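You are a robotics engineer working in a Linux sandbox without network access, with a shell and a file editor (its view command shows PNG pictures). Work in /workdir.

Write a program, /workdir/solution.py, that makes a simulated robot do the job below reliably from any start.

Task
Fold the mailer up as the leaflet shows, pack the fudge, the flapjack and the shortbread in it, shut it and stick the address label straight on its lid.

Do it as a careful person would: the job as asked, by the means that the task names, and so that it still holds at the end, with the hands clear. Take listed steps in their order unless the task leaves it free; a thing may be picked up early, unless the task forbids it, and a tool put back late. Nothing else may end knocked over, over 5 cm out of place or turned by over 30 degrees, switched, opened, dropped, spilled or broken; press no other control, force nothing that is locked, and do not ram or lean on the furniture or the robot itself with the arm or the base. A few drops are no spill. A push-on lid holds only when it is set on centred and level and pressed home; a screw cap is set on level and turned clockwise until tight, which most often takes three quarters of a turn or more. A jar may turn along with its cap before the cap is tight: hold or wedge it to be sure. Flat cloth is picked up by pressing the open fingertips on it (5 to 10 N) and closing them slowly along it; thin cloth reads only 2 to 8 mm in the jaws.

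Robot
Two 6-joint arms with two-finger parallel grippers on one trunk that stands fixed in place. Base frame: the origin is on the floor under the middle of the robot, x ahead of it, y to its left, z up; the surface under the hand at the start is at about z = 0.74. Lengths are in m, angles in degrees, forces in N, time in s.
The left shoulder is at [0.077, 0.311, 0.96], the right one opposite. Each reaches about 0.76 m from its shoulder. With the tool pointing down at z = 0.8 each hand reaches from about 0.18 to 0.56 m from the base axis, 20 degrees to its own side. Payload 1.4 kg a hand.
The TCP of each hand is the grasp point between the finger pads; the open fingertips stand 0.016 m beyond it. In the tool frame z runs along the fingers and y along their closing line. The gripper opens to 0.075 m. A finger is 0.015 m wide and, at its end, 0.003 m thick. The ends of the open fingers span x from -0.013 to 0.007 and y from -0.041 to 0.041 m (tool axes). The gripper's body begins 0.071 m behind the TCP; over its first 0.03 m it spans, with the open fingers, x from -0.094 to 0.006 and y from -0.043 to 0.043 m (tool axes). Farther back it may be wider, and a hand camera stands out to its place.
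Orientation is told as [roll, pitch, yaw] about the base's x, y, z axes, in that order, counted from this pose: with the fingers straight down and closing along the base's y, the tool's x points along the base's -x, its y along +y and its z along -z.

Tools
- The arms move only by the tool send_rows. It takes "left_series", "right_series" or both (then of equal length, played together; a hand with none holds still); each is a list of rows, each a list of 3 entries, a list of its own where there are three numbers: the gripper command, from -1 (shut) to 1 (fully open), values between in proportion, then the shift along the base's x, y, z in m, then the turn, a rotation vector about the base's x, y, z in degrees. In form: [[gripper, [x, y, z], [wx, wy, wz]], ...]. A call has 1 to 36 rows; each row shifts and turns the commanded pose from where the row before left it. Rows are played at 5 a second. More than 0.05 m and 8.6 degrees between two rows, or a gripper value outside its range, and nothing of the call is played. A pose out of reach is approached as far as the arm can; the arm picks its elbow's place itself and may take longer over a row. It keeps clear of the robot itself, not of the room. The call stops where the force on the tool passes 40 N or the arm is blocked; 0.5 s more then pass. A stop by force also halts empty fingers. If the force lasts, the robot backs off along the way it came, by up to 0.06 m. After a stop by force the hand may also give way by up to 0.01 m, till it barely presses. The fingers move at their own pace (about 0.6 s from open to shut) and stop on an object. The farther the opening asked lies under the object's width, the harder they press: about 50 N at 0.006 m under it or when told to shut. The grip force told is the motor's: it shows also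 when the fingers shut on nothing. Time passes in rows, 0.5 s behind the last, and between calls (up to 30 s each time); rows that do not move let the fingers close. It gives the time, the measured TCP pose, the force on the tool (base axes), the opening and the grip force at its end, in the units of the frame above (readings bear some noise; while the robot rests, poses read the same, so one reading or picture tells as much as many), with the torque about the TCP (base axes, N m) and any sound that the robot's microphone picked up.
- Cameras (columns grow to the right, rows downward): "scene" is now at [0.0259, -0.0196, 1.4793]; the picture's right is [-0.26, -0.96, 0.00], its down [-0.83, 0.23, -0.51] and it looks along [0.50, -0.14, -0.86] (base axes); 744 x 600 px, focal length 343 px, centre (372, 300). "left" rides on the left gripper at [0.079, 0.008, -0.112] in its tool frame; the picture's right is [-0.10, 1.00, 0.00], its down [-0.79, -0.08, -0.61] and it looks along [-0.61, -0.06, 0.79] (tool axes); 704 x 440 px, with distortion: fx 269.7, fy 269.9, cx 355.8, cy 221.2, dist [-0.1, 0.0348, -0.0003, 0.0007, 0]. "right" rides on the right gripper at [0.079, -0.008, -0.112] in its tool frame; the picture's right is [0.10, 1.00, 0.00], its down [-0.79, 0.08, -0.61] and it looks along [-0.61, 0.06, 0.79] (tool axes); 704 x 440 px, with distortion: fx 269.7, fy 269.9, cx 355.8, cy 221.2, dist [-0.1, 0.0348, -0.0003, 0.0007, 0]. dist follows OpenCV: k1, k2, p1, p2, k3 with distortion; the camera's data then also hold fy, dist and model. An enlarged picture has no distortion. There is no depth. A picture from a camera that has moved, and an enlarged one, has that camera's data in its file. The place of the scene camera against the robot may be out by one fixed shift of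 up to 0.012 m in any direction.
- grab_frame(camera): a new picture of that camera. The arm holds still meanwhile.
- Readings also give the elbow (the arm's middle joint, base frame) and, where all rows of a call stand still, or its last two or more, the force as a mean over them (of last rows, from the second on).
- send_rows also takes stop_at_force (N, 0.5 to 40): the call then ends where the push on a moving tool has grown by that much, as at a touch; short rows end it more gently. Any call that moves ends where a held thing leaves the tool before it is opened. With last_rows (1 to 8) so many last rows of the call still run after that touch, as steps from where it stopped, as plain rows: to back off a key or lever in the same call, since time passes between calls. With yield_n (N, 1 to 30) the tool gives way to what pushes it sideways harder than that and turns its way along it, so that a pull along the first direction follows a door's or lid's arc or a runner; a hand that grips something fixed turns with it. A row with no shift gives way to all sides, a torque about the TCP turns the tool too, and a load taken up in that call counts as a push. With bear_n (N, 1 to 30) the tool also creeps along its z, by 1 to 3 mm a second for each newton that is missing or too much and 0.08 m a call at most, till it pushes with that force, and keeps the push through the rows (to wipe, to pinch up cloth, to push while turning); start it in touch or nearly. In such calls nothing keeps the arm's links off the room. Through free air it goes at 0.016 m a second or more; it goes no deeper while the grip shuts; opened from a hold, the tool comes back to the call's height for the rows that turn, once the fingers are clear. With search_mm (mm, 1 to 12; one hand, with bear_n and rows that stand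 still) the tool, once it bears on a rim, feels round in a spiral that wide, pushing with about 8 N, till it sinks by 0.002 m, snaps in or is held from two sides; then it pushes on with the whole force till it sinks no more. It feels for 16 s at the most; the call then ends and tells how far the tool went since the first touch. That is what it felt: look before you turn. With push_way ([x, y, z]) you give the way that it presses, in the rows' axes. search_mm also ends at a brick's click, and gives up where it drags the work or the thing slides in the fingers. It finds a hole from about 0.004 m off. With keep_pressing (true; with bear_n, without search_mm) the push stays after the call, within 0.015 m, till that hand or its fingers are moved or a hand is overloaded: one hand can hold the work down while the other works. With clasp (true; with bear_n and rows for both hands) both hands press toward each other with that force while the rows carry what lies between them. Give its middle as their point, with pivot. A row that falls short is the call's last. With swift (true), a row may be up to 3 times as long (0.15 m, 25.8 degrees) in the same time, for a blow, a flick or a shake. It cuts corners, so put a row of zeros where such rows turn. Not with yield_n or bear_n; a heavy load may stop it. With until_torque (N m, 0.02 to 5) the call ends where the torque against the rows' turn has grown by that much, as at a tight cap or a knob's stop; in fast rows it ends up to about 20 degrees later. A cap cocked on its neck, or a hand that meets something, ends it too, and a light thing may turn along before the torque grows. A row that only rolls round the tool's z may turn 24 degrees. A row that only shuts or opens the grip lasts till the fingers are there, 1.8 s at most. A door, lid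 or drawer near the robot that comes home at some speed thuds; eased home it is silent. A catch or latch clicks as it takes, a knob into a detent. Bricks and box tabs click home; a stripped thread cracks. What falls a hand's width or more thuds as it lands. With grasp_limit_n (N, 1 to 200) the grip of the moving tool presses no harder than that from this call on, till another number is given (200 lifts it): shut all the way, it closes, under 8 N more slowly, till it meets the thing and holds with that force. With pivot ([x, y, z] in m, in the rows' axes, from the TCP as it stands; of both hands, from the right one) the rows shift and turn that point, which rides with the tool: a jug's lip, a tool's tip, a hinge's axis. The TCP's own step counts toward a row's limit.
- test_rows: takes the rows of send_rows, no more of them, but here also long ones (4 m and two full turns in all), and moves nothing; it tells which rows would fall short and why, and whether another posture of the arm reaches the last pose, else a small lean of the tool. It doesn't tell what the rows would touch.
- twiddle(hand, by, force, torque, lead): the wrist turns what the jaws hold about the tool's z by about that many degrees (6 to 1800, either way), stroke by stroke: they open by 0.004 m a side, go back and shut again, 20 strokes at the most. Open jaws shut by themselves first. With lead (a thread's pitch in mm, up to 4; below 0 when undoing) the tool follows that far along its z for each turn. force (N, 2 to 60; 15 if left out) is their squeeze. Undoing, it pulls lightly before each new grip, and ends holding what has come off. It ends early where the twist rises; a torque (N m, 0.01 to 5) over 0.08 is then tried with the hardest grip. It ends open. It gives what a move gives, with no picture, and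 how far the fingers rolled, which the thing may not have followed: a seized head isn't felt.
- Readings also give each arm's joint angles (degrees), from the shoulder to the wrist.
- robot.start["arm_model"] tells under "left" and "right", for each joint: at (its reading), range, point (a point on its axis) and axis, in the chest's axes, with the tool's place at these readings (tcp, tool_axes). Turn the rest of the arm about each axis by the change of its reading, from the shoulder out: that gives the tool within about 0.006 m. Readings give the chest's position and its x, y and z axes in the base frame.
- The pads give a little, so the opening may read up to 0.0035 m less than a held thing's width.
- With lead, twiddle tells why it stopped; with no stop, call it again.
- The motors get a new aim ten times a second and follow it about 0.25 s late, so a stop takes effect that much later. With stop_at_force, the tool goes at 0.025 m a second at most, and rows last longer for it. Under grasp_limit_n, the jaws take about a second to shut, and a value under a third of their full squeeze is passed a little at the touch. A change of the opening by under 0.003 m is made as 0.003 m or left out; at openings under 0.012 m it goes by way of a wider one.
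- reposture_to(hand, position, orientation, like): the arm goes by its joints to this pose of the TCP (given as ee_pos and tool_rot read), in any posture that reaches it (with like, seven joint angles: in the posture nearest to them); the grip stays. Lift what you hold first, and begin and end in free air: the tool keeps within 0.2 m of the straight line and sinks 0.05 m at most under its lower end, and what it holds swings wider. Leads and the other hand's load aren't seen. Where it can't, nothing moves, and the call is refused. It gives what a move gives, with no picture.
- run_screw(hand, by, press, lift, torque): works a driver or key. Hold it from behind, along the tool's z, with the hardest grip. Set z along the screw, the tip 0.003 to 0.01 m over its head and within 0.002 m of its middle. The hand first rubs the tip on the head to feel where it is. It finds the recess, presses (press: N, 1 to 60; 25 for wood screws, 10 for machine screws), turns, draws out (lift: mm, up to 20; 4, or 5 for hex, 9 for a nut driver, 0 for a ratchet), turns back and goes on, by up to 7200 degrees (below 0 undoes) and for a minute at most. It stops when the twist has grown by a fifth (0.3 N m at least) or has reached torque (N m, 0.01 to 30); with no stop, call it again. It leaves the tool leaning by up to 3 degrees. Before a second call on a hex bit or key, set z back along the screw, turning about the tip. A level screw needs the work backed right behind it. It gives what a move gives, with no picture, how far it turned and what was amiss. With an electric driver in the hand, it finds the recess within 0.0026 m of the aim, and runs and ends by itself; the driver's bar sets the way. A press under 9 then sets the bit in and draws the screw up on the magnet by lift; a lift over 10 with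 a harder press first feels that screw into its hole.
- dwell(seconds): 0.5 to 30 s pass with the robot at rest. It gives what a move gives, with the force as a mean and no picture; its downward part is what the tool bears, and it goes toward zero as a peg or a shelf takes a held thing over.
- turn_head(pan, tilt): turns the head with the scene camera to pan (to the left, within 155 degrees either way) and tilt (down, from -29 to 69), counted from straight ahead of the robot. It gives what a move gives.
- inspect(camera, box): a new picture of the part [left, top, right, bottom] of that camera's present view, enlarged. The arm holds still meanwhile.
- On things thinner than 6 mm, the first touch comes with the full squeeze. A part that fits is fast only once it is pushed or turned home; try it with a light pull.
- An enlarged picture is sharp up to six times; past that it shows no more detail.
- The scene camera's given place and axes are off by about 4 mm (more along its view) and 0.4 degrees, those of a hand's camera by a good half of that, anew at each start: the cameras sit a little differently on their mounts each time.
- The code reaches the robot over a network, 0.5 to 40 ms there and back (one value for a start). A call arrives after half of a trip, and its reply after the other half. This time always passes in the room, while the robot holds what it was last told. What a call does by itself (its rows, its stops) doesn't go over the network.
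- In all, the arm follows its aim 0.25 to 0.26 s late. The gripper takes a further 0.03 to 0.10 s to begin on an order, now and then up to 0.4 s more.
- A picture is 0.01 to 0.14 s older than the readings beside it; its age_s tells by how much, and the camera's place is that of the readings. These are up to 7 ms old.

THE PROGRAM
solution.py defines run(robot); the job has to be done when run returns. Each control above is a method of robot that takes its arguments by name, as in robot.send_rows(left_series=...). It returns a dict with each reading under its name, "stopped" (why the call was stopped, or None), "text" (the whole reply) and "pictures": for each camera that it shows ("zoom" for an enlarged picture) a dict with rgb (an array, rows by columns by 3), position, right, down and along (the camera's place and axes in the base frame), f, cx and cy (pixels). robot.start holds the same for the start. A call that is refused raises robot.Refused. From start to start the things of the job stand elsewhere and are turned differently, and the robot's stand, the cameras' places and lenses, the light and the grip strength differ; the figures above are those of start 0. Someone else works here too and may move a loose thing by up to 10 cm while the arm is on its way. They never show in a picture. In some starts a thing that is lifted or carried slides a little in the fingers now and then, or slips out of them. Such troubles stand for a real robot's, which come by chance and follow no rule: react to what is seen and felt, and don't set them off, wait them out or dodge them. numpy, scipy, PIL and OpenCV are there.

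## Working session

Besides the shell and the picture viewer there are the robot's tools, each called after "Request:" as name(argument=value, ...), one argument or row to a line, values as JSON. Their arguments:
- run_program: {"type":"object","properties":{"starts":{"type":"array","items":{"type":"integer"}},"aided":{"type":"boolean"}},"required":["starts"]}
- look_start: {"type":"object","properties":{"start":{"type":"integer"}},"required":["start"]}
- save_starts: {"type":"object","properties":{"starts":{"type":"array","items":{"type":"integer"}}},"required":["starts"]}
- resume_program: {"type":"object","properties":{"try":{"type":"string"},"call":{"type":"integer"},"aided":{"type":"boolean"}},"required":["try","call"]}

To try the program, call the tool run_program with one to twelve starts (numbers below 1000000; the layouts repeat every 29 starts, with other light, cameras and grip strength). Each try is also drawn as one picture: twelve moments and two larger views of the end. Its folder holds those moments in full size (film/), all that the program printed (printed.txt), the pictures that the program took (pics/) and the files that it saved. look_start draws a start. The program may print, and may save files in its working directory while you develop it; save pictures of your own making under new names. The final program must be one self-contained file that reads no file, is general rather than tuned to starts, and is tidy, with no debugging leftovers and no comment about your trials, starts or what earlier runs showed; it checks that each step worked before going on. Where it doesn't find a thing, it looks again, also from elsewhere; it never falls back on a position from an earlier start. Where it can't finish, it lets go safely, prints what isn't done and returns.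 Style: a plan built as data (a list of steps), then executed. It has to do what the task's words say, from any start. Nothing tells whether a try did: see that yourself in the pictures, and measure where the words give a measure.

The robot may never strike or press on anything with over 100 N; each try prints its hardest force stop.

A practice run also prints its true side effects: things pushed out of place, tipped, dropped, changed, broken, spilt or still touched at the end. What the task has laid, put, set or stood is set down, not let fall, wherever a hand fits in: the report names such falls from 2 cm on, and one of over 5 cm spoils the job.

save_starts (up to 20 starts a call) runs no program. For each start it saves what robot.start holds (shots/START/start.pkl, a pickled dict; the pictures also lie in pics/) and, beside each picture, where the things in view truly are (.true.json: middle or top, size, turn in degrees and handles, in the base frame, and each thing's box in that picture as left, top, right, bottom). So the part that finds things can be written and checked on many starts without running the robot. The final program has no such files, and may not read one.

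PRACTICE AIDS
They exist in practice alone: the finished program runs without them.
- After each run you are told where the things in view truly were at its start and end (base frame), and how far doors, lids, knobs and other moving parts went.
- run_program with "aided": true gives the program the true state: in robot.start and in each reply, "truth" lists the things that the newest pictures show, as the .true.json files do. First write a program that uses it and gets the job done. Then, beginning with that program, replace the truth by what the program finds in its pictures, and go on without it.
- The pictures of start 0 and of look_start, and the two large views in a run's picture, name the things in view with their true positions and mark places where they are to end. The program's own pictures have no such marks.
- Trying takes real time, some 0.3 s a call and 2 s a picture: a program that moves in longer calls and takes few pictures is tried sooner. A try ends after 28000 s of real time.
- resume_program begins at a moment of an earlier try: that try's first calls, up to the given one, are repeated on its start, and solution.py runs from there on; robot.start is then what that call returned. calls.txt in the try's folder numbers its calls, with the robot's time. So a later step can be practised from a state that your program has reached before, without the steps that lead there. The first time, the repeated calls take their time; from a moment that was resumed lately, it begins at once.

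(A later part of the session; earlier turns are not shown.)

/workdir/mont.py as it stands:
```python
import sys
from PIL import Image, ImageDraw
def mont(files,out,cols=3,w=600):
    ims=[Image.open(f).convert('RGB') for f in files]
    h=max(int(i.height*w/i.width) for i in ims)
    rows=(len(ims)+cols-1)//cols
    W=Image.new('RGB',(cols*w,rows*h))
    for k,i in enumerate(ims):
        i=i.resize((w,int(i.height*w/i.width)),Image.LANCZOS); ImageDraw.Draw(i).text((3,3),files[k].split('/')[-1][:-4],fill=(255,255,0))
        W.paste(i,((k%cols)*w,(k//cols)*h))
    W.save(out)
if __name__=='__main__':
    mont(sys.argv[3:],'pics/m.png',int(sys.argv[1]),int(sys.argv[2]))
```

View /workdir/pics/m.png

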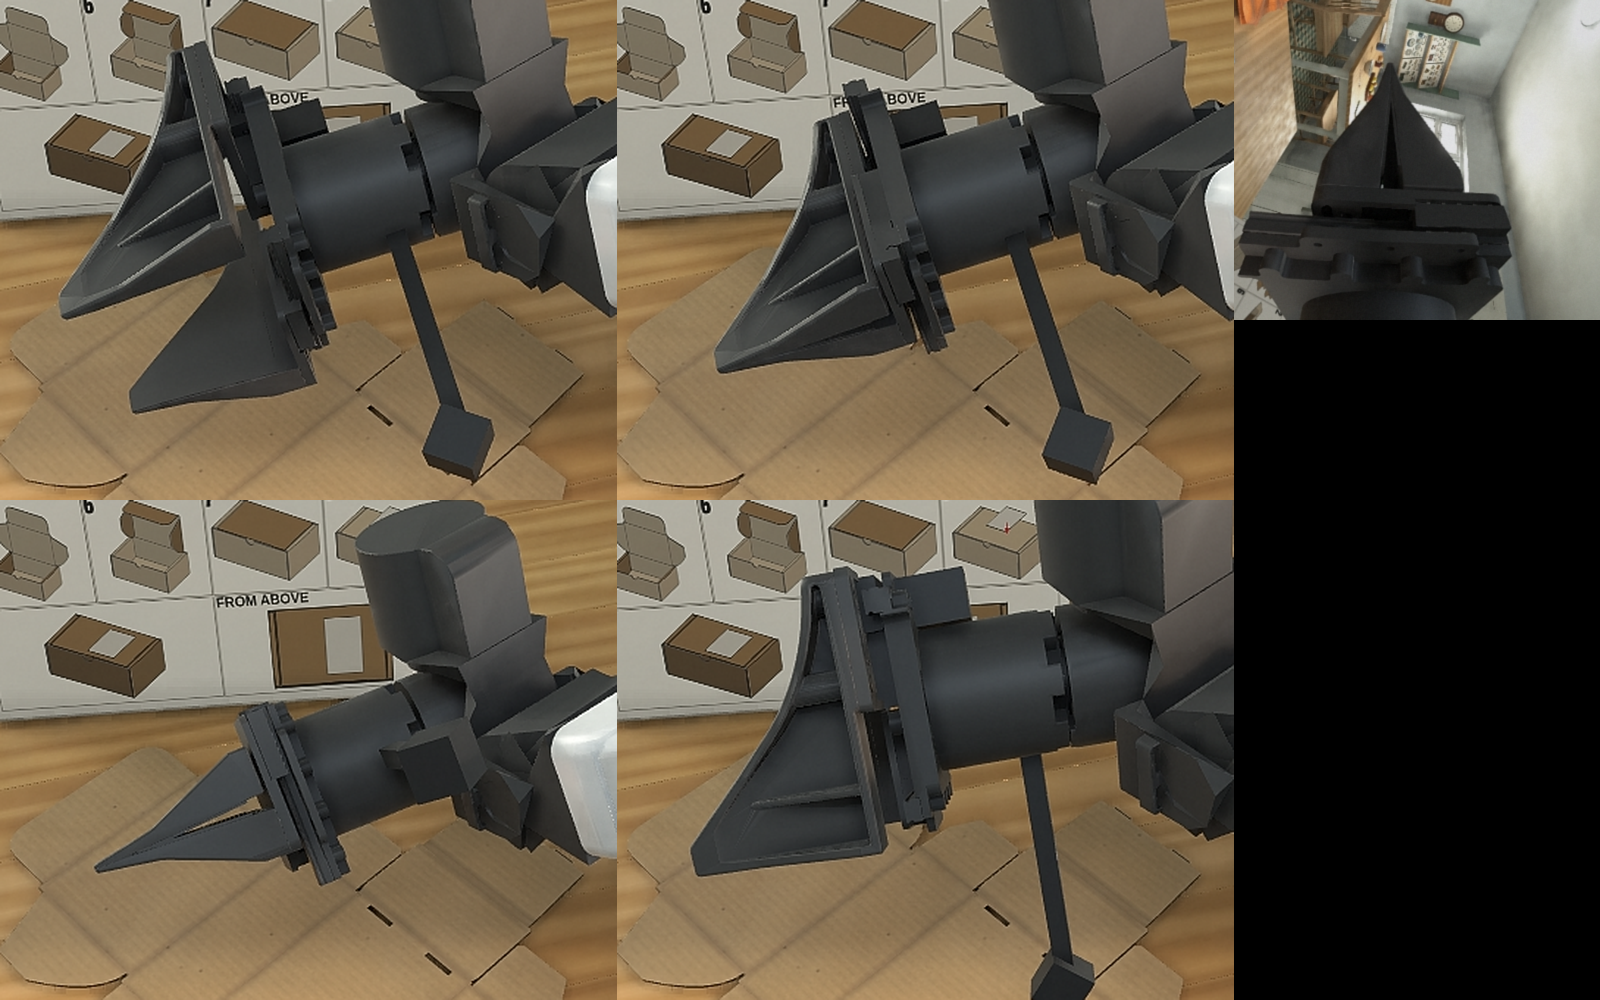

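```bash
cd /workdir
python3 -c "import mujoco" ; pip list 2>/dev/null | head -30
cat > lib0.py <<'EOF'
import numpy as np, time, json
from scipy.spatial.transform import Rotation as Rot
np.set_printoptions(precision=1,suppress=True,linewidth=200)
R0=np.diag([-1.,1,-1])
def rot(r): return Rot.from_euler('xyz',r,degrees=True).as_matrix()@R0
def unit(v): v=np.array(v,float); return v/np.linalg.norm(v)
def axes(z,x):
    z=unit(z); x=np.array(x,float); x=unit(x-z*(x@z)); return np.c_[x,np.cross(z,x),z]
def Rz(a): return Rot.from_euler('z',a,degrees=True).as_matrix()
def Rv(ax,a): return Rot.from_rotvec(unit(ax)*a,degrees=True).as_matrix()
LOG=open('log.txt','a')
def log(*a): print(*a,file=LOG,flush=True)
class Rig:
    def __init__(s,robot):
        s.r=robot; s.last=robot.start; s.T={}
        s.cmd={h:s.read(h) for h in('left','right')}; s.g={h:(1 if robot.start[h+'_gripper_width']>.05 else -1) for h in s.cmd}
        s.M=np.eye(3); s.o=np.zeros(3); s.off={h:np.zeros(3) for h in s.cmd}
        s.take(robot.start)
    def take(s,r):
        for x in r.get('truth',[]) or []: s.T[x['name']]=x
        return r
    def frame(s):
        m=s.T['mailer']; s.M=Rz(m['yaw']); s.o=np.array([*m['centre'][:2],.74])
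    def read(s,h): return np.array(s.last[h+'_ee_pos']),rot(s.last[h+'_tool_rot'])
    def tip(s,h,t=(0,0,16)):
        p,R=s.read(h); return (p+R@np.array(t)/1e3-s.o)@s.M*1e3-s.off[h]
    def P(s,h,p,R,t=(0,0,16)):
        R=s.M@R; return s.o+s.M@(np.array(p,float)+s.off[h])/1e3-R@np.array(t)/1e3,R
    def go(s,left=None,right=None,v=40,w=8,tag='',**kw):
        """left/right: list of (p,R,g) or (p,R,g,tip) in mailer frame"""
        W={h:x for h,x in(('left',left),('right',right)) if x}
        n=max(len(x) for x in W.values()); rows={h:[] for h in W}; cur={h:s.cmd[h] for h in W}; poses={h:[] for h in W}
        for i in range(n):
            seg={};k=1
            for h,x in W.items():
                e=x[min(i,len(x)-1)]; t=np.array(e[3] if len(e)>3 else (0,0,16))/1e3
                p1,R1=s.P(h,e[0],e[1],t*1e3); p0,R_0=cur[h]; wv=Rot.from_matrix(R1@R_0.T).as_rotvec(degrees=True)
                k=max(k,int(np.ceil(max(np.linalg.norm(p1-p0)*1e3/v,np.linalg.norm(wv)/w)))); seg[h]=(p0+R_0@t,p1+R1@t,R_0,wv,t,e[2]); s.g[h]=e[2]
            for h,(a,b,R_0,wv,t,g) in seg.items():
                for j in range(1,k+1):
                    R=Rot.from_rotvec(wv*j/k,degrees=True).as_matrix()@R_0; p=a+(b-a)*j/k-R@t
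                    rows[h].append([float(g),(p-cur[h][0]).tolist(),(wv/k).tolist()]); cur[h]=(p,R); poses[h].append((p,R))
        N=len(next(iter(rows.values())))
        for i in range(0,N,36):
            r=s.last=s.take(s.r.send_rows(**{h+'_series':x[i:i+36] for h,x in rows.items()},**kw))
            for h in W: s.cmd[h]=poses[h][min(i+35,N-1)]
            if r['stopped'] or kw.get('bear_n'):
                for h in W: s.cmd[h]=s.read(h)
                if r['stopped']: break
        extra=[l for l in r['text'].split('\n') if not l.startswith(('left_','right_','chest','head','clock','left joints','right joints'))]
        log(tag,'t',r['clock'],*[f"| {h[0]} {s.tip(h)} err {(s.read(h)[0]-s.cmd[h][0])@s.M*1e3} {Rot.from_matrix(s.read(h)[1]@s.cmd[h][1].T).as_rotvec(degrees=True)@s.M} F {np.array(r[h+'_force'])@s.M} w {r[h+'_gripper_width']*1e3:.1f}" for h in W],*extra)
        return r
    def zoom(s,c=(0,40,30),half=110):
        cam=s.r.start['pictures'].get('scene') if not hasattr(s,'cam') else s.cam
        if cam is None: cam=s.r.grab_frame(camera='scene')['pictures']['scene']
        s.cam=cam
        d=s.o+s.M@np.array(c)/1e3-np.array(cam['position']); z=d@cam['along']; u=cam['cx']+cam['f']*(d@cam['right'])/z; v=cam['cy']+cam['f']*(d@cam['down'])/z
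        r=s.take(s.r.inspect(camera='scene',box=[int(u-half),int(v-half*.806),int(u+half),int(v+half*.806)])); s.state(r); return r
    def snap(s,c):
        r=s.take(s.r.grab_frame(camera=c)); s.state(r); return r
    def state(s,r):
        o=[]
        for x in r.get('truth',[]) or []:
            if x['name']=='mailer': o.append(f"M {(np.array(x['centre'])-s.o)@s.M*1e3} yaw {x['yaw']} tilt {x['tilt']}")
            elif 'now' in x and abs(x['now'])>.5: o.append(''.join(w[0] for w in x['name'].split()[1:])+'=%g'%x['now'])
        log('   truth',*o)
EOF
cat > e.py <<'EOF'
def run(robot):
    g=Rig(robot); g.frame()
    D=axes([0,0,-1],[0,-1,0])
    L=axes([.5,0,-1],[-1,-.5,0])
    g.go(left=[([-150,0,200],L,-1),([-40,0,30],L,-1)],right=[([300,0,200],D,1)],tag='go')
    g.snap('left'); g.zoom()
    for z in (15,10,5,0,-5,-10,-15,-20):
        g.go(left=[([-40,0,z],L,-1)]*3,v=10,tag='press %d'%z)
    g.snap('left')
    # right hand: finger at the right inner wall's edge
    Q=axes([-.6,0,-1],[0,-1,0])
    g.go(right=[([265,0,60],Q,-1),([265,0,15],Q,-1)],tag='over')
    g.snap('right')
    for z in (5,0,-5,-10):
        g.go(right=[([265,0,z],Q,-1)]*3,v=10,tag='press %d'%z)
    for x in (255,245,235,225):
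        g.go(right=[([x,0,-6],Q,-1)]*3,v=5,tag='push %d'%x)
    g.snap('right')
    for z in (0,8,16,24,32):
        g.go(right=[([225,0,z],Q,-1)]*3,v=5,tag='lift %d'%z)
        g.snap('right')
    g.zoom()
EOF
cat lib0.py e.py > solution.py
```

```text
(no output)
```

Request:
run_program(
  starts=[18],
  aided=true,
)

```text
start 18: the program ran to its end; ended at 32 s after 34 calls; force stops 0; side effects: bakes box is still touched; picture: runs/005_start18/film.png
truly, at the start (base frame, m): mailer middle [0.356, -0.034, 0.741], turned -85.0 degrees; fudge middle [0.351, 0.298, 0.756], turned -84.0 degrees; mailer inside top [0.36, -0.034, 0.743], turned -85.0 degrees; flapjack middle [0.437, 0.311, 0.756], turned -81.0 degrees; shortbread middle [0.523, 0.324, 0.756], turned -78.0 degrees; address label middle [0.333, -0.431, 0.815], turned -97.0 degrees; mailer front wall middle [0.261, -0.042, 0.741], turned to 0.0 degrees (shut 90.0, open 0.0); orange t-shirt middle [0.321, 0.511, 0.751], its own corners (two of the hem, then the upper outer ends) [[0.44, 0.535, 0.753], [0.438, 0.47, 0.749], [0.352, 0.441, 0.749], [0.353, 0.584, 0.751]], the middle of its top edge [0.446, 0.514, 0.748], 27% lying open; mailer right front ear middle [0.272, -0.164, 0.741], turned to -0.0 degrees (shut 90.0, open 0.0); mailer left front ear middle [0.252, 0.08, 0.741], turned to -0.0 degrees (shut 90.0, open 0.0); mailer right outer wall middle [0.367, -0.167, 0.741], turned to 0.0 degrees (shut 90.0, open 0.0); mailer left outer wall middle [0.345, 0.098, 0.741], turned to 0.0 degrees (shut 90.0, open 0.0); mailer right wall top middle [0.37, -0.205, 0.741], turned to 0.0 degrees (shut 90.0, open 0.0); mailer back wall middle [0.452, -0.027, 0.741], turned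 to -0.0 degrees (shut 90.0, open 0.0); mailer right inner wall middle [0.373, -0.242, 0.741], turned to 0.0 degrees (shut 90.0, open 0.0); mailer left wall top middle [0.342, 0.136, 0.741], turned to 0.0 degrees (shut 90.0, open 0.0)
truly, at the end (base frame, m): mailer middle [0.356, -0.035, 0.741], turned -85.0 degrees; fudge middle [0.351, 0.298, 0.756], turned -84.0 degrees; mailer inside top [0.36, -0.034, 0.743], turned -85.0 degrees; flapjack middle [0.437, 0.311, 0.756], turned -81.0 degrees; shortbread middle [0.523, 0.324, 0.756], turned -78.0 degrees; address label middle [0.333, -0.431, 0.815], turned -97.0 degrees; mailer right inner wall middle [0.373, -0.242, 0.742], turned to -0.0 degrees (shut 90.0, open 0.0); mailer right wall top middle [0.37, -0.205, 0.742], turned to -0.0 degrees (shut 90.0, open 0.0); mailer left outer wall middle [0.346, 0.098, 0.741], turned to 0.0 degrees (shut 90.0, open 0.0); mailer back wall middle [0.452, -0.027, 0.741], turned to 0.0 degrees (shut 90.0, open 0.0); mailer front wall middle [0.261, -0.042, 0.741], turned to 0.0 degrees (shut 90.0, open 0.0); mailer right outer wall middle [0.367, -0.167, 0.741], turned to 0.0 degrees (shut 90.0, open 0.0); mailer left back ear middle [0.441, 0.095, 0.741], turned to 0.0 degrees (shut 90.0, open 0.0); mailer left front ear middle [0.252, 0.08, 0.742], turned to 0.0 degrees (shut 90.0, open 0.0); mailer left wall top middle [0.343, 0.136, 0.742], turned to -0.0 degrees (shut 90.0, open 0.0); mailer right back ear middle [0.461, -0.149, 0.742], turned to 0.0 degrees (shut 90.0, open 0.0)
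truly, parts that move: mailer front wall turns from 90 (shut) to 0 (open) degrees: 0 at the start, 0 to 0 on the way, 0 at the end; mailer right front ear turns from 90 (shut) to 0 (open) degrees: -0 at the start, -0 to -0 on the way, 0 at the end; mailer left front ear turns from 90 (shut) to 0 (open) degrees: -0 at the start, -0 to -0 on the way, 0 at the end; mailer right outer wall turns from 90 (shut) to 0 (open) degrees: 0 at the start, 0 to 0 on the way, 0 at the end; mailer left outer wall turns from 90 (shut) to 0 (open) degrees: 0 at the start, 0 to 0 on the way, 0 at the end; mailer right wall top turns from 90 (shut) to 0 (open) degrees: 0 at the start, 0 to 0 on the way, -0 at the end; mailer back wall turns from 90 (shut) to 0 (open) degrees: -0 at the start, -0 to -0 on the way, 0 at the end; mailer right inner wall turns from 90 (shut) to 0 (open) degrees: 0 at the start, 0 to 0 on the way, -0 at the end
```

```bash
cd /workdir; cat runs/005_start18/log.txt; ls runs/005_start18/pics/*.png | tr '\n' ' '; python3 mont.py 3 560 $(ls runs/005_start18/pics/*.png | tail -n +4 | sed -n '1p;2p;4p;5p;7p;11p')
```

```text
go t 3.8 | l [-39.8  -1.3  30.4] err [ 0.2 -1.2  0.4] [-0.2 -0.2 -0.1] F [-2.2  0.1  3.9] w 0.0 | r [298.4   0.1 201.1] err [-1.7  0.1  1.1] [-0.1 -0.1 -0.1] F [-1.4 -2.6 -1.5] w 75.0
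   truth M [0. 0. 1.] yaw -85.0 tilt 0
   truth M [0. 0. 1.] yaw -85.0 tilt 0
press 15 t 5.1 | l [-38.1   1.1  17.5] err [1.8 1.1 2.5] [ 0.1 -0.5 -0.1] F [-0.6  0.6  0.5] w 0.0
press 10 t 6.2 | l [-38.    0.5  12.8] err [1.9 0.4 2.8] [ 0.1 -0.5 -0.1] F [-0.3  0.5  1.3] w 0.0
press 5 t 7.4 | l [-37.6   0.7   8.5] err [2.2 0.7 3.4] [-0.  -0.5 -0.1] F [-0.6 -0.3  0.7] w 0.0
press 0 t 8.5 | l [-37.2   0.8   6.1] err [2.7 0.8 6. ] [ 0.1 -0.5 -0.1] F [ 0.6 -0.2  1.8] w 0.0
press -5 t 9.6 | l [-37.4   1.    5.8] err [ 2.5  1.  10.7] [ 0.1 -0.5 -0.1] F [-1.2 -0.4  5.4] w 0.0
press -10 t 10.7 | l [-37.7   1.2   5.7] err [ 2.2  1.1 15.6] [ 0.1 -0.5  0. ] F [-1.6 -1.1  8.1] w 0.0
press -15 t 11.8 | l [-37.3   0.7   5.3] err [ 2.5  0.8 20.2] [-0.2 -0.9 -0.1] F [-4.4 -1.7 11.1] w 0.0
press -20 t 12.9 | l [-37.4   0.7   4.9] err [ 2.4  0.8 24.8] [-0.4 -1.1  0. ] F [-5.1 -4.4 13.7] w 0.0
   truth M [0. 0. 1.] yaw -85.0 tilt 0
over t 14.7 | r [265.8   2.7  19.7] err [0.7 2.6 4.8] [ 0.3 -0.3 -0.1] F [-0.6 -1.1  3.8] w 0.0
   truth M [0. 0. 1.] yaw -85.0 tilt 0
press 5 t 16.0 | r [265.9   3.5  18.7] err [ 0.8  3.4 13.8] [ 0.4 -0.3 -0.1] F [-1.5 -2.4  7.2] w 0.0
press 0 t 17.1 | r [265.9   4.1  18.2] err [ 0.9  3.9 18.3] [ 0.4 -0.4 -0.3] F [-0.5 -2.6  9.3] w 0.0
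press -5 t 18.2 | r [266.2   3.9  18.2] err [ 1.1  3.8 23.3] [-0.  -0.3 -0.4] F [-0.9 -1.1 12.1] w 0.0
press -10 t 19.4 | r [266.1   4.2  17.7] err [ 1.1  4.1 27.8] [-0.  -0.3 -0.6] F [-0.3 -2.1 14.3] w 0.0
push 255 t 20.9 | r [264.5   6.3  17.2] err [ 9.3  6.1 23.3] [ 0.3 -0.9 -1.4] F [ 6.8  4.1 12.4] w 0.0
push 245 t 22.2 | r [265.6   7.1  14.5] err [19.9  6.7 20.9] [ 0.5 -3.  -1.7] F [ 7.8  1.1 13.1] w 0.0
push 235 t 23.7 | r [266.7   7.7  11.8] err [30.4  7.3 18.5] [ 1.  -5.1 -1.6] F [10.4 -0.6 14.5] w 0.0
push 225 t 25.0 | r [267.5   8.7   9.3] err [40.7  8.2 16.2] [ 1.3 -7.1 -1.6] F [12.4 -0.8 13.5] w 0.0
   truth M [ 1.  -0.1  1. ] yaw -85.0 tilt 0
lift 0 t 26.4 | r [229.8   3.    6.3] err [4.5 2.9 6.5] [ 0.8 -1.1  0.6] F [0.3 0.2 3.6] w 0.0
   truth M [ 1.  -0.1  1. ] yaw -85.0 tilt 0
lift 8 t 27.7 | r [228.1   1.    7.5] err [ 2.9  0.9 -0.4] [ 0.3 -0.8  0.2] F [-0.1  0.1  0.8] w 0.0
   truth M [ 1.  -0.1  1. ] yaw -85.0 tilt 0
lift 16 t 29.0 | r [227.7  -2.1  11.1] err [ 2.6 -2.1 -4.8] [-0.3 -0.7  0.1] F [ 0.3  1.4 -0.9] w 0.0
   truth M [ 1.  -0.1  1. ] yaw -85.0 tilt 0
lift 24 t 30.4 | r [227.6  -2.4  19.9] err [ 2.5 -2.4 -4. ] [-0.3 -0.6  0.1] F [-1.   1.1 -1.3] w 0.0
   truth M [ 1.  -0.1  1. ] yaw -85.0 tilt 0
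lift 32 t 31.7 | r [227.5  -2.4  27.7] err [ 2.4 -2.3 -4.2] [-0.3 -0.6  0.1] F [ 0.1 -0.1 -1. ] w 0.0
   truth M [ 1.  -0.1  1. ] yaw -85.0 tilt 0
   truth M [ 1.  -0.1  1. ] yaw -85.0 tilt 0
runs/005_start18/pics/000_left.png runs/005_start18/pics/000_right.png runs/005_start18/pics/000_scene.png runs/005_start18/pics/002_left.png runs/005_start18/pics/003_zoom.png runs/005_start18/pics/014_left.png runs/005_start18/pics/016_right.png runs/005_start18/pics/027_right.png runs/005_start18/pics/029_right.png runs/005_start18/pics/032_right.png runs/005_start18/pics/034_right.png runs/005_start18/pics/036_right.png runs/005_start18/pics/038_right.png runs/005_start18/pics/039_zoom.png 
```

View /workdir/pics/m.png

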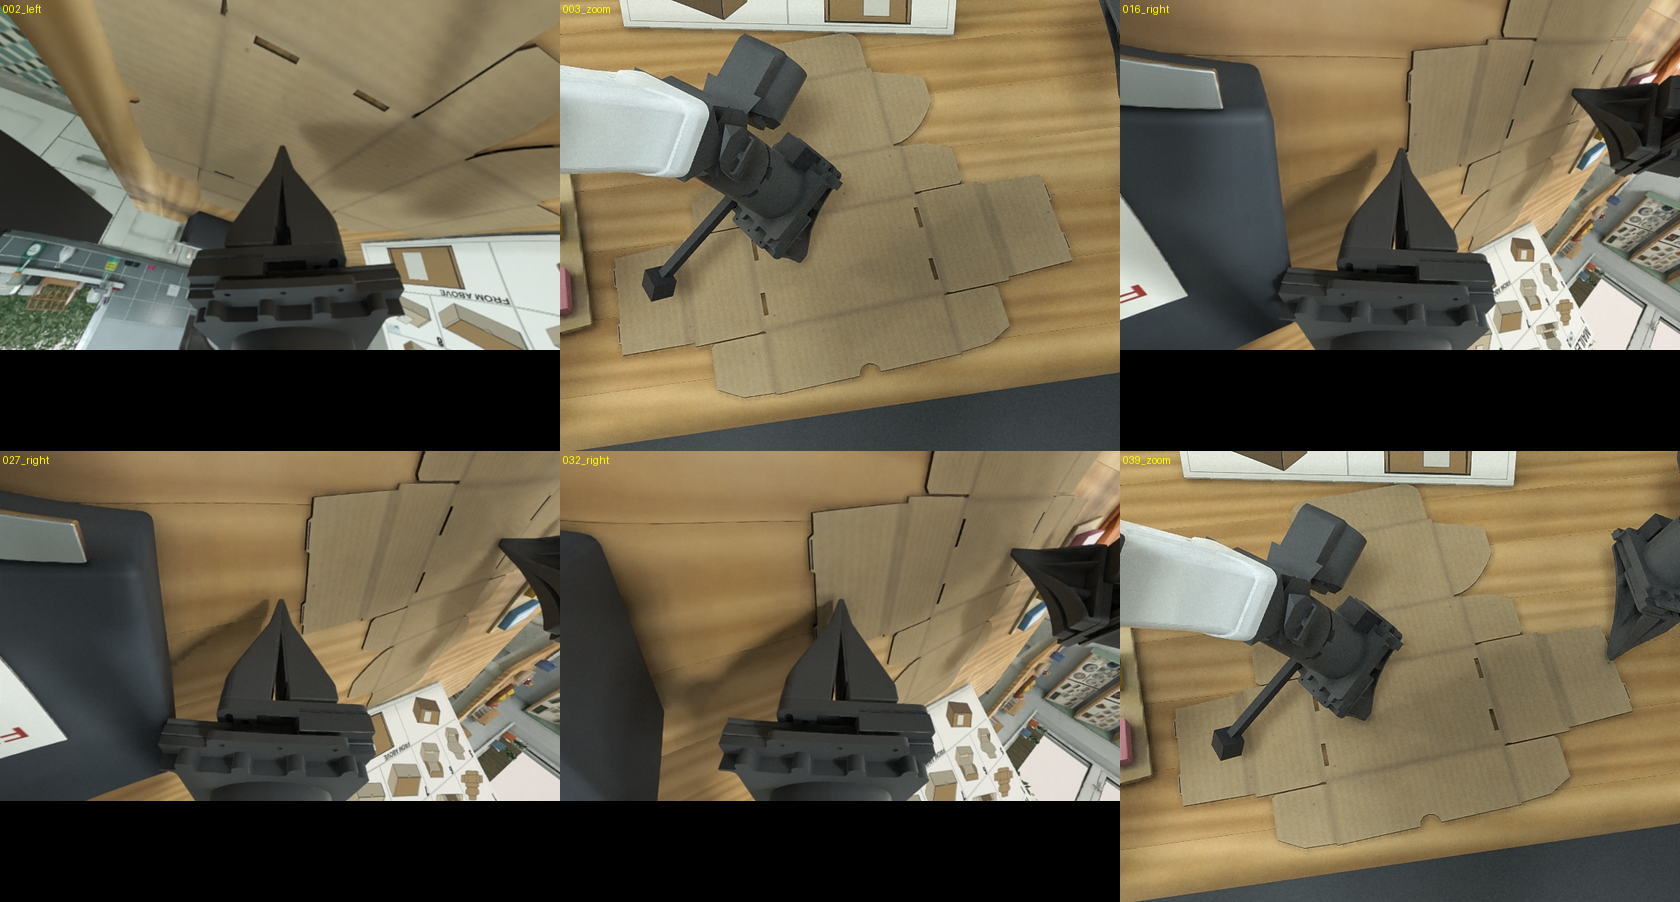

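```bash
cd /workdir; cat > e.py <<'EOF'
def run(robot):
    g=Rig(robot); g.frame()
    D=axes([0,0,-1],[0,-1,0])
    L=axes([.5,0,-1],[-1,-.5,0])
    g.go(left=[([-150,0,200],L,-1),([-40,0,30],L,-1)],right=[([300,0,200],D,1)],tag='go')
    g.go(left=[([-40,0,-20],L,-1)]*3,v=10,tag='press')
    Q=axes([-.15,0,-1],[0,-1,0])
    g.go(right=[([260,0,60],Q,-1),([260,0,15],Q,-1)],tag='over')
    for z in (5,0,-5):
        g.go(right=[([260,0,z],Q,-1)]*3,v=10,tag='press %d'%z)
    g.snap('right')
    for x in (250,240,230):
        g.go(right=[([x,0,-4],Q,-1)]*3,v=5,tag='push %d'%x)
    g.snap('right')
    for x,z in ((230,5),(230,10),(228,20),(224,30),(218,40),(210,50),(200,60)):
        g.go(right=[([x,0,z],Q,-1)]*3,v=5,tag='lift %d'%z)
        g.snap('right')
    g.zoom()
EOF
cat lib0.py e.py > solution.py
```

```text
(no output)
```

Request:
run_program(
  starts=[18],
  aided=true,
)

```text
start 18: the program ran to its end; ended at 26 s after 26 calls; force stops 0; side effects: bakes box is still touched; picture: runs/006_start18/film.png
truly, at the start (base frame, m): mailer middle [0.356, -0.034, 0.741], turned -85.0 degrees; fudge middle [0.351, 0.298, 0.756], turned -84.0 degrees; mailer inside top [0.36, -0.034, 0.743], turned -85.0 degrees; flapjack middle [0.437, 0.311, 0.756], turned -81.0 degrees; shortbread middle [0.523, 0.324, 0.756], turned -78.0 degrees; address label middle [0.333, -0.431, 0.815], turned -97.0 degrees; mailer front wall middle [0.261, -0.042, 0.741], turned to 0.0 degrees (shut 90.0, open 0.0); orange t-shirt middle [0.321, 0.511, 0.751], its own corners (two of the hem, then the upper outer ends) [[0.44, 0.535, 0.753], [0.438, 0.47, 0.749], [0.352, 0.441, 0.749], [0.353, 0.584, 0.751]], the middle of its top edge [0.446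, 0.514, 0.748], 27% lying open; mailer right front ear middle [0.272, -0.164, 0.741], turned to -0.0 degrees (shut 90.0, open 0.0); mailer left front ear middle [0.252, 0.08, 0.741], turned to -0.0 degrees (shut 90.0, open 0.0); mailer right outer wall middle [0.367, -0.167, 0.741], turned to 0.0 degrees (shut 90.0, open 0.0); mailer left outer wall middle [0.345, 0.098, 0.741], turned to 0.0 degrees (shut 90.0, open 0.0); mailer right wall top middle [0.37, -0.205, 0.741], turned to 0.0 degrees (shut 90.0, open 0.0); mailer back wall middle [0.452, -0.027, 0.741], turned to -0.0 degrees (shut 90.0, open 0.0); mailer right inner wall middle [0.373, -0.242, 0.741], turned to 0.0 degrees (shut 90.0, open 0.0); mailer left wall top middle [0.342, 0.136, 0.741], turned to 0.0 degrees (shut 90.0, open 0.0)
truly, at the end (base frame, m): mailer middle [0.356, -0.035, 0.741], turned -85.0 degrees; fudge middle [0.351, 0.298, 0.756], turned -84.0 degrees; mailer inside top [0.36, -0.034, 0.743], turned -85.0 degrees; flapjack middle [0.437, 0.311, 0.756], turned -81.0 degrees; shortbread middle [0.523, 0.324, 0.756], turned -78.0 degrees; address label middle [0.333, -0.431, 0.815], turned -97.0 degrees; mailer right inner wall middle [0.373, -0.242, 0.743], turned to 1.0 degrees (shut 90.0, open 0.0); mailer right wall top middle [0.37, -0.205, 0.742], turned to 0.8 degrees (shut 90.0, open 0.0); mailer left outer wall middle [0.346, 0.098, 0.741], turned to 0.0 degrees (shut 90.0, open 0.0); mailer right outer wall middle [0.367, -0.167, 0.741], turned to 0.0 degrees (shut 90.0, open 0.0); mailer front wall middle [0.261, -0.042, 0.741], turned to 0.0 degrees (shut 90.0, open 0.0); mailer back wall middle [0.452, -0.027, 0.741], turned to 0.0 degrees (shut 90.0, open 0.0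); mailer left front ear middle [0.252, 0.08, 0.742], turned to 0.0 degrees (shut 90.0, open 0.0); mailer left back ear middle [0.441, 0.095, 0.741], turned to 0.0 degrees (shut 90.0, open 0.0); mailer left wall top middle [0.343, 0.136, 0.742], turned to -0.0 degrees (shut 90.0, open 0.0); mailer right front ear middle [0.272, -0.164, 0.742], turned to 0.0 degrees (shut 90.0, open 0.0)
truly, parts that move: mailer front wall turns from 90 (shut) to 0 (open) degrees: 0 at the start, 0 to 0 on the way, 0 at the end; mailer right front ear turns from 90 (shut) to 0 (open) degrees: -0 at the start, -0 to -0 on the way, 0 at the end; mailer left front ear turns from 90 (shut) to 0 (open) degrees: -0 at the start, -0 to -0 on the way, 0 at the end; mailer right outer wall turns from 90 (shut) to 0 (open) degrees: 0 at the start, 0 to 1.9 on the way, 0 at the end; mailer left outer wall turns from 90 (shut) to 0 (open) degrees: 0 at the start, 0 to 0 on the way, 0 at the end; mailer right wall top turns from 90 (shut) to 0 (open) degrees: 0 at the start, 0 to 0.8 on the way, 0.8 at the end; mailer back wall turns from 90 (shut) to 0 (open) degrees: -0 at the start, -0 to -0 on the way, 0 at the end; mailer right inner wall turns from 90 (shut) to 0 (open) degrees: 0 at the start, 0 to 1 on the way, 1 at the end
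```

```bash
cd /workdir; d=$(ls -d runs/* | tail -1); cat $d/log.txt; python3 mont.py 3 500 $(ls $d/pics/*.png | tail -n +4 | sed -n '1p;2p;4p;6p;9p;10p')
```

```text
go t 3.8 | l [-39.8  -1.3  30.4] err [ 0.2 -1.2  0.4] [-0.2 -0.2 -0.1] F [-2.2  0.1  3.9] w 0.0 | r [298.4   0.1 201.1] err [-1.7  0.1  1.1] [-0.1 -0.1 -0.1] F [-1.4 -2.6 -1.5] w 75.0
press t 5.9 | l [-38.1   0.1   4.8] err [ 1.7  0.2 24.7] [-0.4 -0.9  0. ] F [-5.7 -2.8 14.1] w 0.0
over t 7.6 | r [261.    1.   16.1] err [0.9 1.1 1.1] [-0.1 -0.3  0. ] F [-0.2 -5.8  2.6] w 0.0
press 5 t 8.9 | r [261.2   1.4   7.8] err [1.2 1.4 2.8] [-0.2 -0.3  0. ] F [ 0.4 -0.   1. ] w 0.0
press 0 t 10.1 | r [261.2   0.6   2.3] err [1.1 0.6 2.3] [-0.2 -0.3  0. ] F [ 1.2 -0.9  1.2] w 0.0
press -5 t 11.2 | r [261.1   0.3  -1.9] err [1.1 0.3 3.1] [-0.3 -0.2  0. ] F [ 0.1 -0.3  1.9] w 0.0
   truth M [0. 0. 1.] yaw -85.0 tilt 0
push 250 t 12.7 | r [259.2   1.1  -1.9] err [8.9 1.1 2.2] [-0.3 -1.1 -0.2] F [4.3 2.2 2.6] w 0.0
push 240 t 14.2 | r [247.    1.7  -1.6] err [6.7 1.8 2.5] [-0.3 -1.   0.1] F [2.5 2.4 0.7] w 0.0
push 230 t 15.7 | r [242.6   2.2  -1.8] err [12.   2.2  2.3] [ 0.1 -1.9  0.1] F [4.1 2.3 1.8] w 0.0
   truth M [0. 0. 1.] yaw -85.0 tilt 0
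lift 5 t 17.1 | r [242.2   1.2   0.9] err [11.6  1.2 -4. ] [ 0.  -2.2  0.2] F [ 4.4  1.8 -1.7] w 0.0
   truth M [0. 0. 1.] yaw -85.0 tilt 0 row=0.7
lift 10 t 18.4 | r [242.2   1.3   5. ] err [11.6  1.3 -4.9] [ 0.  -2.2  0.2] F [ 3.5  0.4 -1.3] w 0.0
   truth M [ 1.  -0.1  1. ] yaw -85.0 tilt 0 rwt=0.6 row=1.9
lift 20 t 19.9 | r [235.2   0.6  16.2] err [ 6.9  0.6 -3.7] [-0.1 -1.   0.2] F [ 2.2  0.3 -1.1] w 0.0
   truth M [ 1.  -0.1  1. ] yaw -85.0 tilt 0 riw=1 rwt=0.8
lift 30 t 21.5 | r [228.2  -2.1  26.6] err [ 3.9 -2.  -3.3] [-0.5 -0.9  0.1] F [ 0.6 -0.5 -0.2] w 0.0
   truth M [ 1.  -0.1  1. ] yaw -85.0 tilt 0 riw=1 rwt=0.8
lift 40 t 23.0 | r [221.6  -1.5  35.7] err [ 3.4 -1.4 -4.2] [-0.5 -0.9  0. ] F [ 0.4  0.5 -2. ] w 0.0
   truth M [ 1.  -0.1  1. ] yaw -85.0 tilt 0 riw=1 rwt=0.8
lift 50 t 24.5 | r [213.5  -1.3  45.4] err [ 3.2 -1.2 -4.5] [-0.5 -0.9  0.1] F [ 0.4  0.9 -1.3] w 0.0
   truth M [ 1.  -0.1  1. ] yaw -85.0 tilt 0 riw=1 rwt=0.8
lift 60 t 26.1 | r [203.   -0.7  55.7] err [ 2.8 -0.6 -4.2] [-0.5 -0.9  0.1] F [ 0.2 -0.6 -1.5] w 0.0
   truth M [ 1.  -0.1  1. ] yaw -85.0 tilt 0 riw=1 rwt=0.8
   truth M [ 1.  -0.1  1. ] yaw -85.0 tilt 0 riw=1 rwt=0.8
```

View /workdir/pics/m.png

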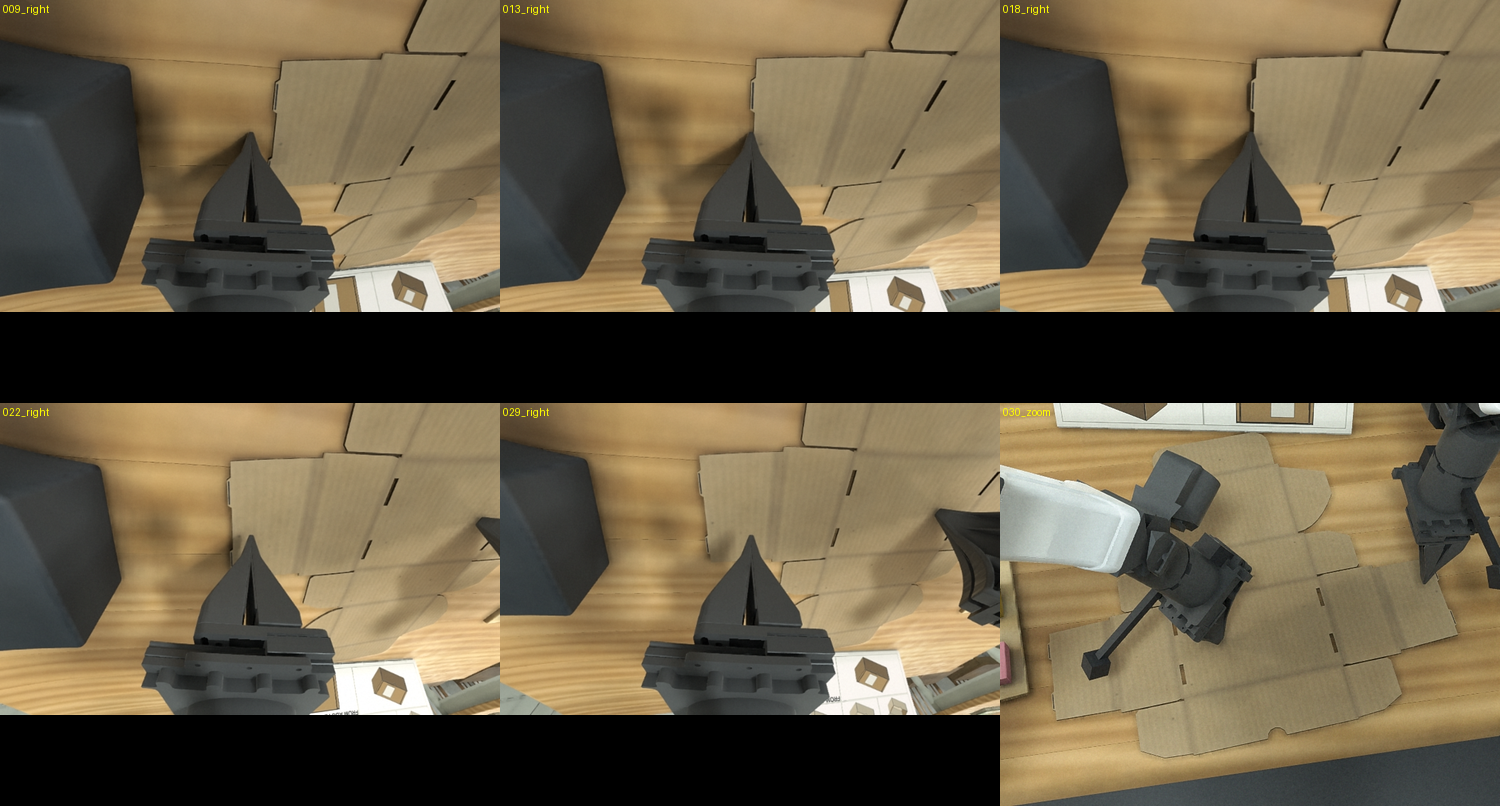

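```bash
cd /workdir; cat > e.py <<'EOF'
Z=np.array([0,0,1.])
def lift(g,h,H,n,L,lean,grip,push,top,camside,z0=-6,tag=''):
    H=np.array(H,float); n=np.array(n,float); side=np.cross(Z,n)*camside
    Q=axes(-Z*np.cos(np.radians(lean))-n*np.sin(np.radians(lean)),side)
    sy=np.sign(Q[:,1]@n)
    t=(-3,sy*37.5*(grip+1)/2-(sy*3 if grip<0 else 0),16)
    def pt(r,a,dz=0): return (H+n*r*np.cos(np.radians(a))+Z*(r*np.sin(np.radians(a))+dz),Q,grip,t)
    g.go(**{h:[pt(L+15,0,80),pt(L+15,0,20)]},tag=tag+' over')
    g.go(**{h:[pt(L+15,0,z0)]*2},v=8,tag='down')
    g.go(**{h:[pt(L-push,0,z0)]*2},v=8,tag='push'); log('   tip',g.tip(h,t))
    g.go(**{h:[pt(L-push,a,2) for a in np.linspace(0,top,4)[1:]]},v=8,tag='arc'); log('   tip',g.tip(h,t))
    g.snap(h)
    g.go(**{h:[pt(L+20,top,2),pt(L+20,top,60)]},v=20,tag='off')
    g.snap(h)
def run(robot):
    g=Rig(robot); g.frame()
    D=axes([0,0,-1],[0,-1,0])
    L=axes([.5,0,-1],[-1,-.5,0])
    g.go(left=[([-150,0,200],L,-1),([-40,0,30],L,-1)],right=[([300,0,200],D,1)],tag='go')
    g.go(left=[([-40,0,-25],L,-1)]*3,v=10,tag='press')
    lift(g,'right',[95,-92,0],[1,0,0],58,25,1,22,40,-1,tag='EAR open')
    lift(g,'right',[95,92,0],[1,0,0],58,25,-1,22,40,-1,tag='EAR shut')
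    lift(g,'right',[98,0,0],[1,0,0],144,15,1,25,20,-1,tag='SIDE open')
    lift(g,'right',[50,-61,0],[0,-1,0],69,25,1,25,40,1,tag='FRONT open')
    g.zoom()
EOF
cat lib0.py e.py > solution.py
```

```text
(no output)
```

Request:
run_program(
  starts=[18],
  aided=true,
)

```text
start 18: the program ran to its end; ended at 42 s after 31 calls; force stops 0; side effects: bakes box is still touched; picture: runs/007_start18/film.png
truly, at the start (base frame, m): mailer middle [0.356, -0.034, 0.741], turned -85.0 degrees; fudge middle [0.351, 0.298, 0.756], turned -84.0 degrees; mailer inside top [0.36, -0.034, 0.743], turned -85.0 degrees; flapjack middle [0.437, 0.311, 0.756], turned -81.0 degrees; shortbread middle [0.523, 0.324, 0.756], turned -78.0 degrees; address label middle [0.333, -0.431, 0.815], turned -97.0 degrees; mailer front wall middle [0.261, -0.042, 0.741], turned to 0.0 degrees (shut 90.0, open 0.0); orange t-shirt middle [0.321, 0.511, 0.751], its own corners (two of the hem, then the upper outer ends) [[0.44, 0.535, 0.753], [0.438, 0.47, 0.749], [0.352, 0.441, 0.749], [0.353, 0.584, 0.751]], the middle of its top edge [0.446, 0.514, 0.748], 27% lying open; mailer right front ear middle [0.272, -0.164, 0.741], turned to -0.0 degrees (shut 90.0, open 0.0); mailer left front ear middle [0.252, 0.08, 0.741], turned to -0.0 degrees (shut 90.0, open 0.0); mailer right outer wall middle [0.367, -0.167, 0.741], turned to 0.0 degrees (shut 90.0, open 0.0); mailer left outer wall middle [0.345, 0.098, 0.741], turned to 0.0 degrees (shut 90.0, open 0.0); mailer right wall top middle [0.37, -0.205, 0.741], turned to 0.0 degrees (shut 90.0, open 0.0); mailer back wall middle [0.452, -0.027, 0.741], turned to -0.0 degrees (shut 90.0, open 0.0); mailer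 right inner wall middle [0.373, -0.242, 0.741], turned to 0.0 degrees (shut 90.0, open 0.0); mailer left wall top middle [0.342, 0.136, 0.741], turned to 0.0 degrees (shut 90.0, open 0.0)
truly, at the end (base frame, m): mailer middle [0.357, -0.035, 0.741], turned -85.0 degrees; fudge middle [0.351, 0.298, 0.756], turned -84.0 degrees; mailer inside top [0.361, -0.035, 0.743], turned -85.0 degrees; flapjack middle [0.437, 0.311, 0.756], turned -81.0 degrees; shortbread middle [0.523, 0.324, 0.756], turned -78.0 degrees; mailer left outer wall middle [0.346, 0.097, 0.741], turned to 0.0 degrees (shut 90.0, open 0.0); mailer front wall middle [0.261, -0.043, 0.742], turned to 0.0 degrees (shut 90.0, open 0.0); mailer back wall middle [0.453, -0.028, 0.741], turned to 0.0 degrees (shut 90.0, open 0.0); mailer left front ear middle [0.253, 0.079, 0.742], turned to 0.0 degrees (shut 90.0, open 0.0); mailer left back ear middle [0.441, 0.094, 0.742], turned to 0.0 degrees (shut 90.0, open 0.0); mailer left wall top middle [0.343, 0.135, 0.742], turned to -0.0 degrees (shut 90.0, open 0.0); mailer left inner wall middle [0.34, 0.172, 0.742], turned to -0.0 degrees (shut 90.0, open 0.0); mailer right outer wall middle [0.367, -0.168, 0.742], turned to 0.5 degrees (shut 90.0, open 0.0); mailer right front ear middle [0.272, -0.165, 0.742], turned to 0.0 degrees (shut 90.0, open 0.0); mailer right back ear middle [0.461, -0.15, 0.742], turned to 0.0 degrees (shut 90.0, open 0.0); mailer lid middle [0.547, -0.02, 0.742], turned to -0.0 degrees (shut 90.0, open 0.0)
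truly, parts that move: mailer front wall turns from 90 (shut) to 0 (open) degrees: 0 at the start, 0 to 0 on the way, 0 at the end; mailer right front ear turns from 90 (shut) to 0 (open) degrees: -0 at the start, -0 to -0 on the way, 0 at the end; mailer left front ear turns from 90 (shut) to 0 (open) degrees: -0 at the start, -0 to -0 on the way, 0 at the end; mailer right outer wall turns from 90 (shut) to 0 (open) degrees: 0 at the start, 0 to 6.9 on the way, 0.5 at the end; mailer left outer wall turns from 90 (shut) to 0 (open) degrees: 0 at the start, 0 to 0 on the way, 0 at the end; mailer right wall top turns from 90 (shut) to 0 (open) degrees: 0 at the start, 0 to 10.1 on the way, 0.1 at the end; mailer back wall turns from 90 (shut) to 0 (open) degrees: -0 at the start, -0 to -0 on the way, 0 at the end; mailer right inner wall turns from 90 (shut) to 0 (open) degrees: 0 at the start, 0 to 9.7 on the way, 0.2 at the end
```

```bash
cd /workdir; d=$(ls -d runs/* | tail -1); grep -v -E "over|down|^off" $d/log.txt; python3 mont.py 3 500 $(ls $d/pics/*.png | tail -n +4 | sed -n '1p;3p;5p;7p;8p;9p')
```

```text
go t 3.8 | l [-40.4  -1.3  30.2] err [-0.4 -1.3  0.2] [-0.2 -0.2 -0.1] F [-3.8 -2.9  2. ] w 0.0 | r [298.3  -0.7 200. ] err [-1.7 -0.7  0. ] [-0.  -0.2 -0.1] F [-1.2 -2.6 -1.6] w 75.0
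press t 5.9 | l [-38.4  -0.    4.5] err [ 1.4  0.1 29.4] [-0.6 -1.   0.2] F [-7.5 -3.9 17.4] w 0.0
push t 11.2 | r [129.4 -91.6   8.9] err [30.3  3.3 -0.1] [ 0.1 -8.  -1.6] F [10.7  2.5 10.5] w 75.0
   tip [165.4 -89.5  -2.1]
arc t 13.2 | r [ 92.7 -94.1  37.9] err [ 3.9  0.9 -3. ] [ 0.1 -0.9 -0.3] F [-0.7  4.4 -4.5] w 75.0
   tip [127.  -91.2  22.6]
   truth M [ 1.  -0.1  1. ] yaw -85.0 tilt 0
   truth M [ 1.  -0.1  1. ] yaw -85.0 tilt 0
push t 20.1 | r [151.2  94.2  -2.2] err [17.1  4.9  5.3] [ 0.5 -1.6 -0.9] F [5.3 1.9 3.3] w 0.0
   tip [148.5  97.2  -1. ]
arc t 22.0 | r [130.9  88.7  16.5] err [ 5.3 -0.2 -7.3] [-0.4 -1.1 -0.1] F [ 0.1 -7.2 -0.1] w 0.0
   tip [128.1  91.7  17.7]
   truth M [1.1 0.9 1. ] yaw -85.0 tilt 0
   truth M [1.1 0.9 1. ] yaw -85.0 tilt 0
push t 28.7 | r [202.9  -0.    5.3] err [20.9  2.9  1.8] [ 0.3 -4.7 -0.1] F [5.5 2.  4.1] w 74.9
   tip [239.8   2.9  -1.4]
arc t 30.6 | r [195.2  -1.6  46.8] err [20.4  1.3 -5.4] [ 0.2 -4.7  0.3] F [ 4.8 -4.  -1.4] w 74.8
   tip [232.1   1.6  40.1]
   truth M [1.1 0.9 1. ] yaw -85.0 tilt 0 riw=9.7 rwt=10.1 row=6.9
   truth M [1.1 0.9 1. ] yaw -85.0 tilt 0
push t 38.3 | r [ 54.1 -72.5  86.5] err [ 1.  -1.5 76.7] [ 0.3 -0.3 -0.1] F [ 1.4 -1.9  0.7] w 74.5
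   tip [  51.1 -106.4   70.5]
arc t 40.2 | r [ 54.  -62.1 120.4] err [ 0.9 -1.5 74.3] [ 0.2 -0.4 -0.1] F [ 2.3 -1.  -2.4] w 74.5
   tip [ 51.1 -96.1 104.4]
   truth M [1.1 0.9 1. ] yaw -85.0 tilt 0
   truth M [1.1 0.9 1. ] yaw -85.0 tilt 0
   truth M [1.1 0.9 1. ] yaw -85.0 tilt 0
```

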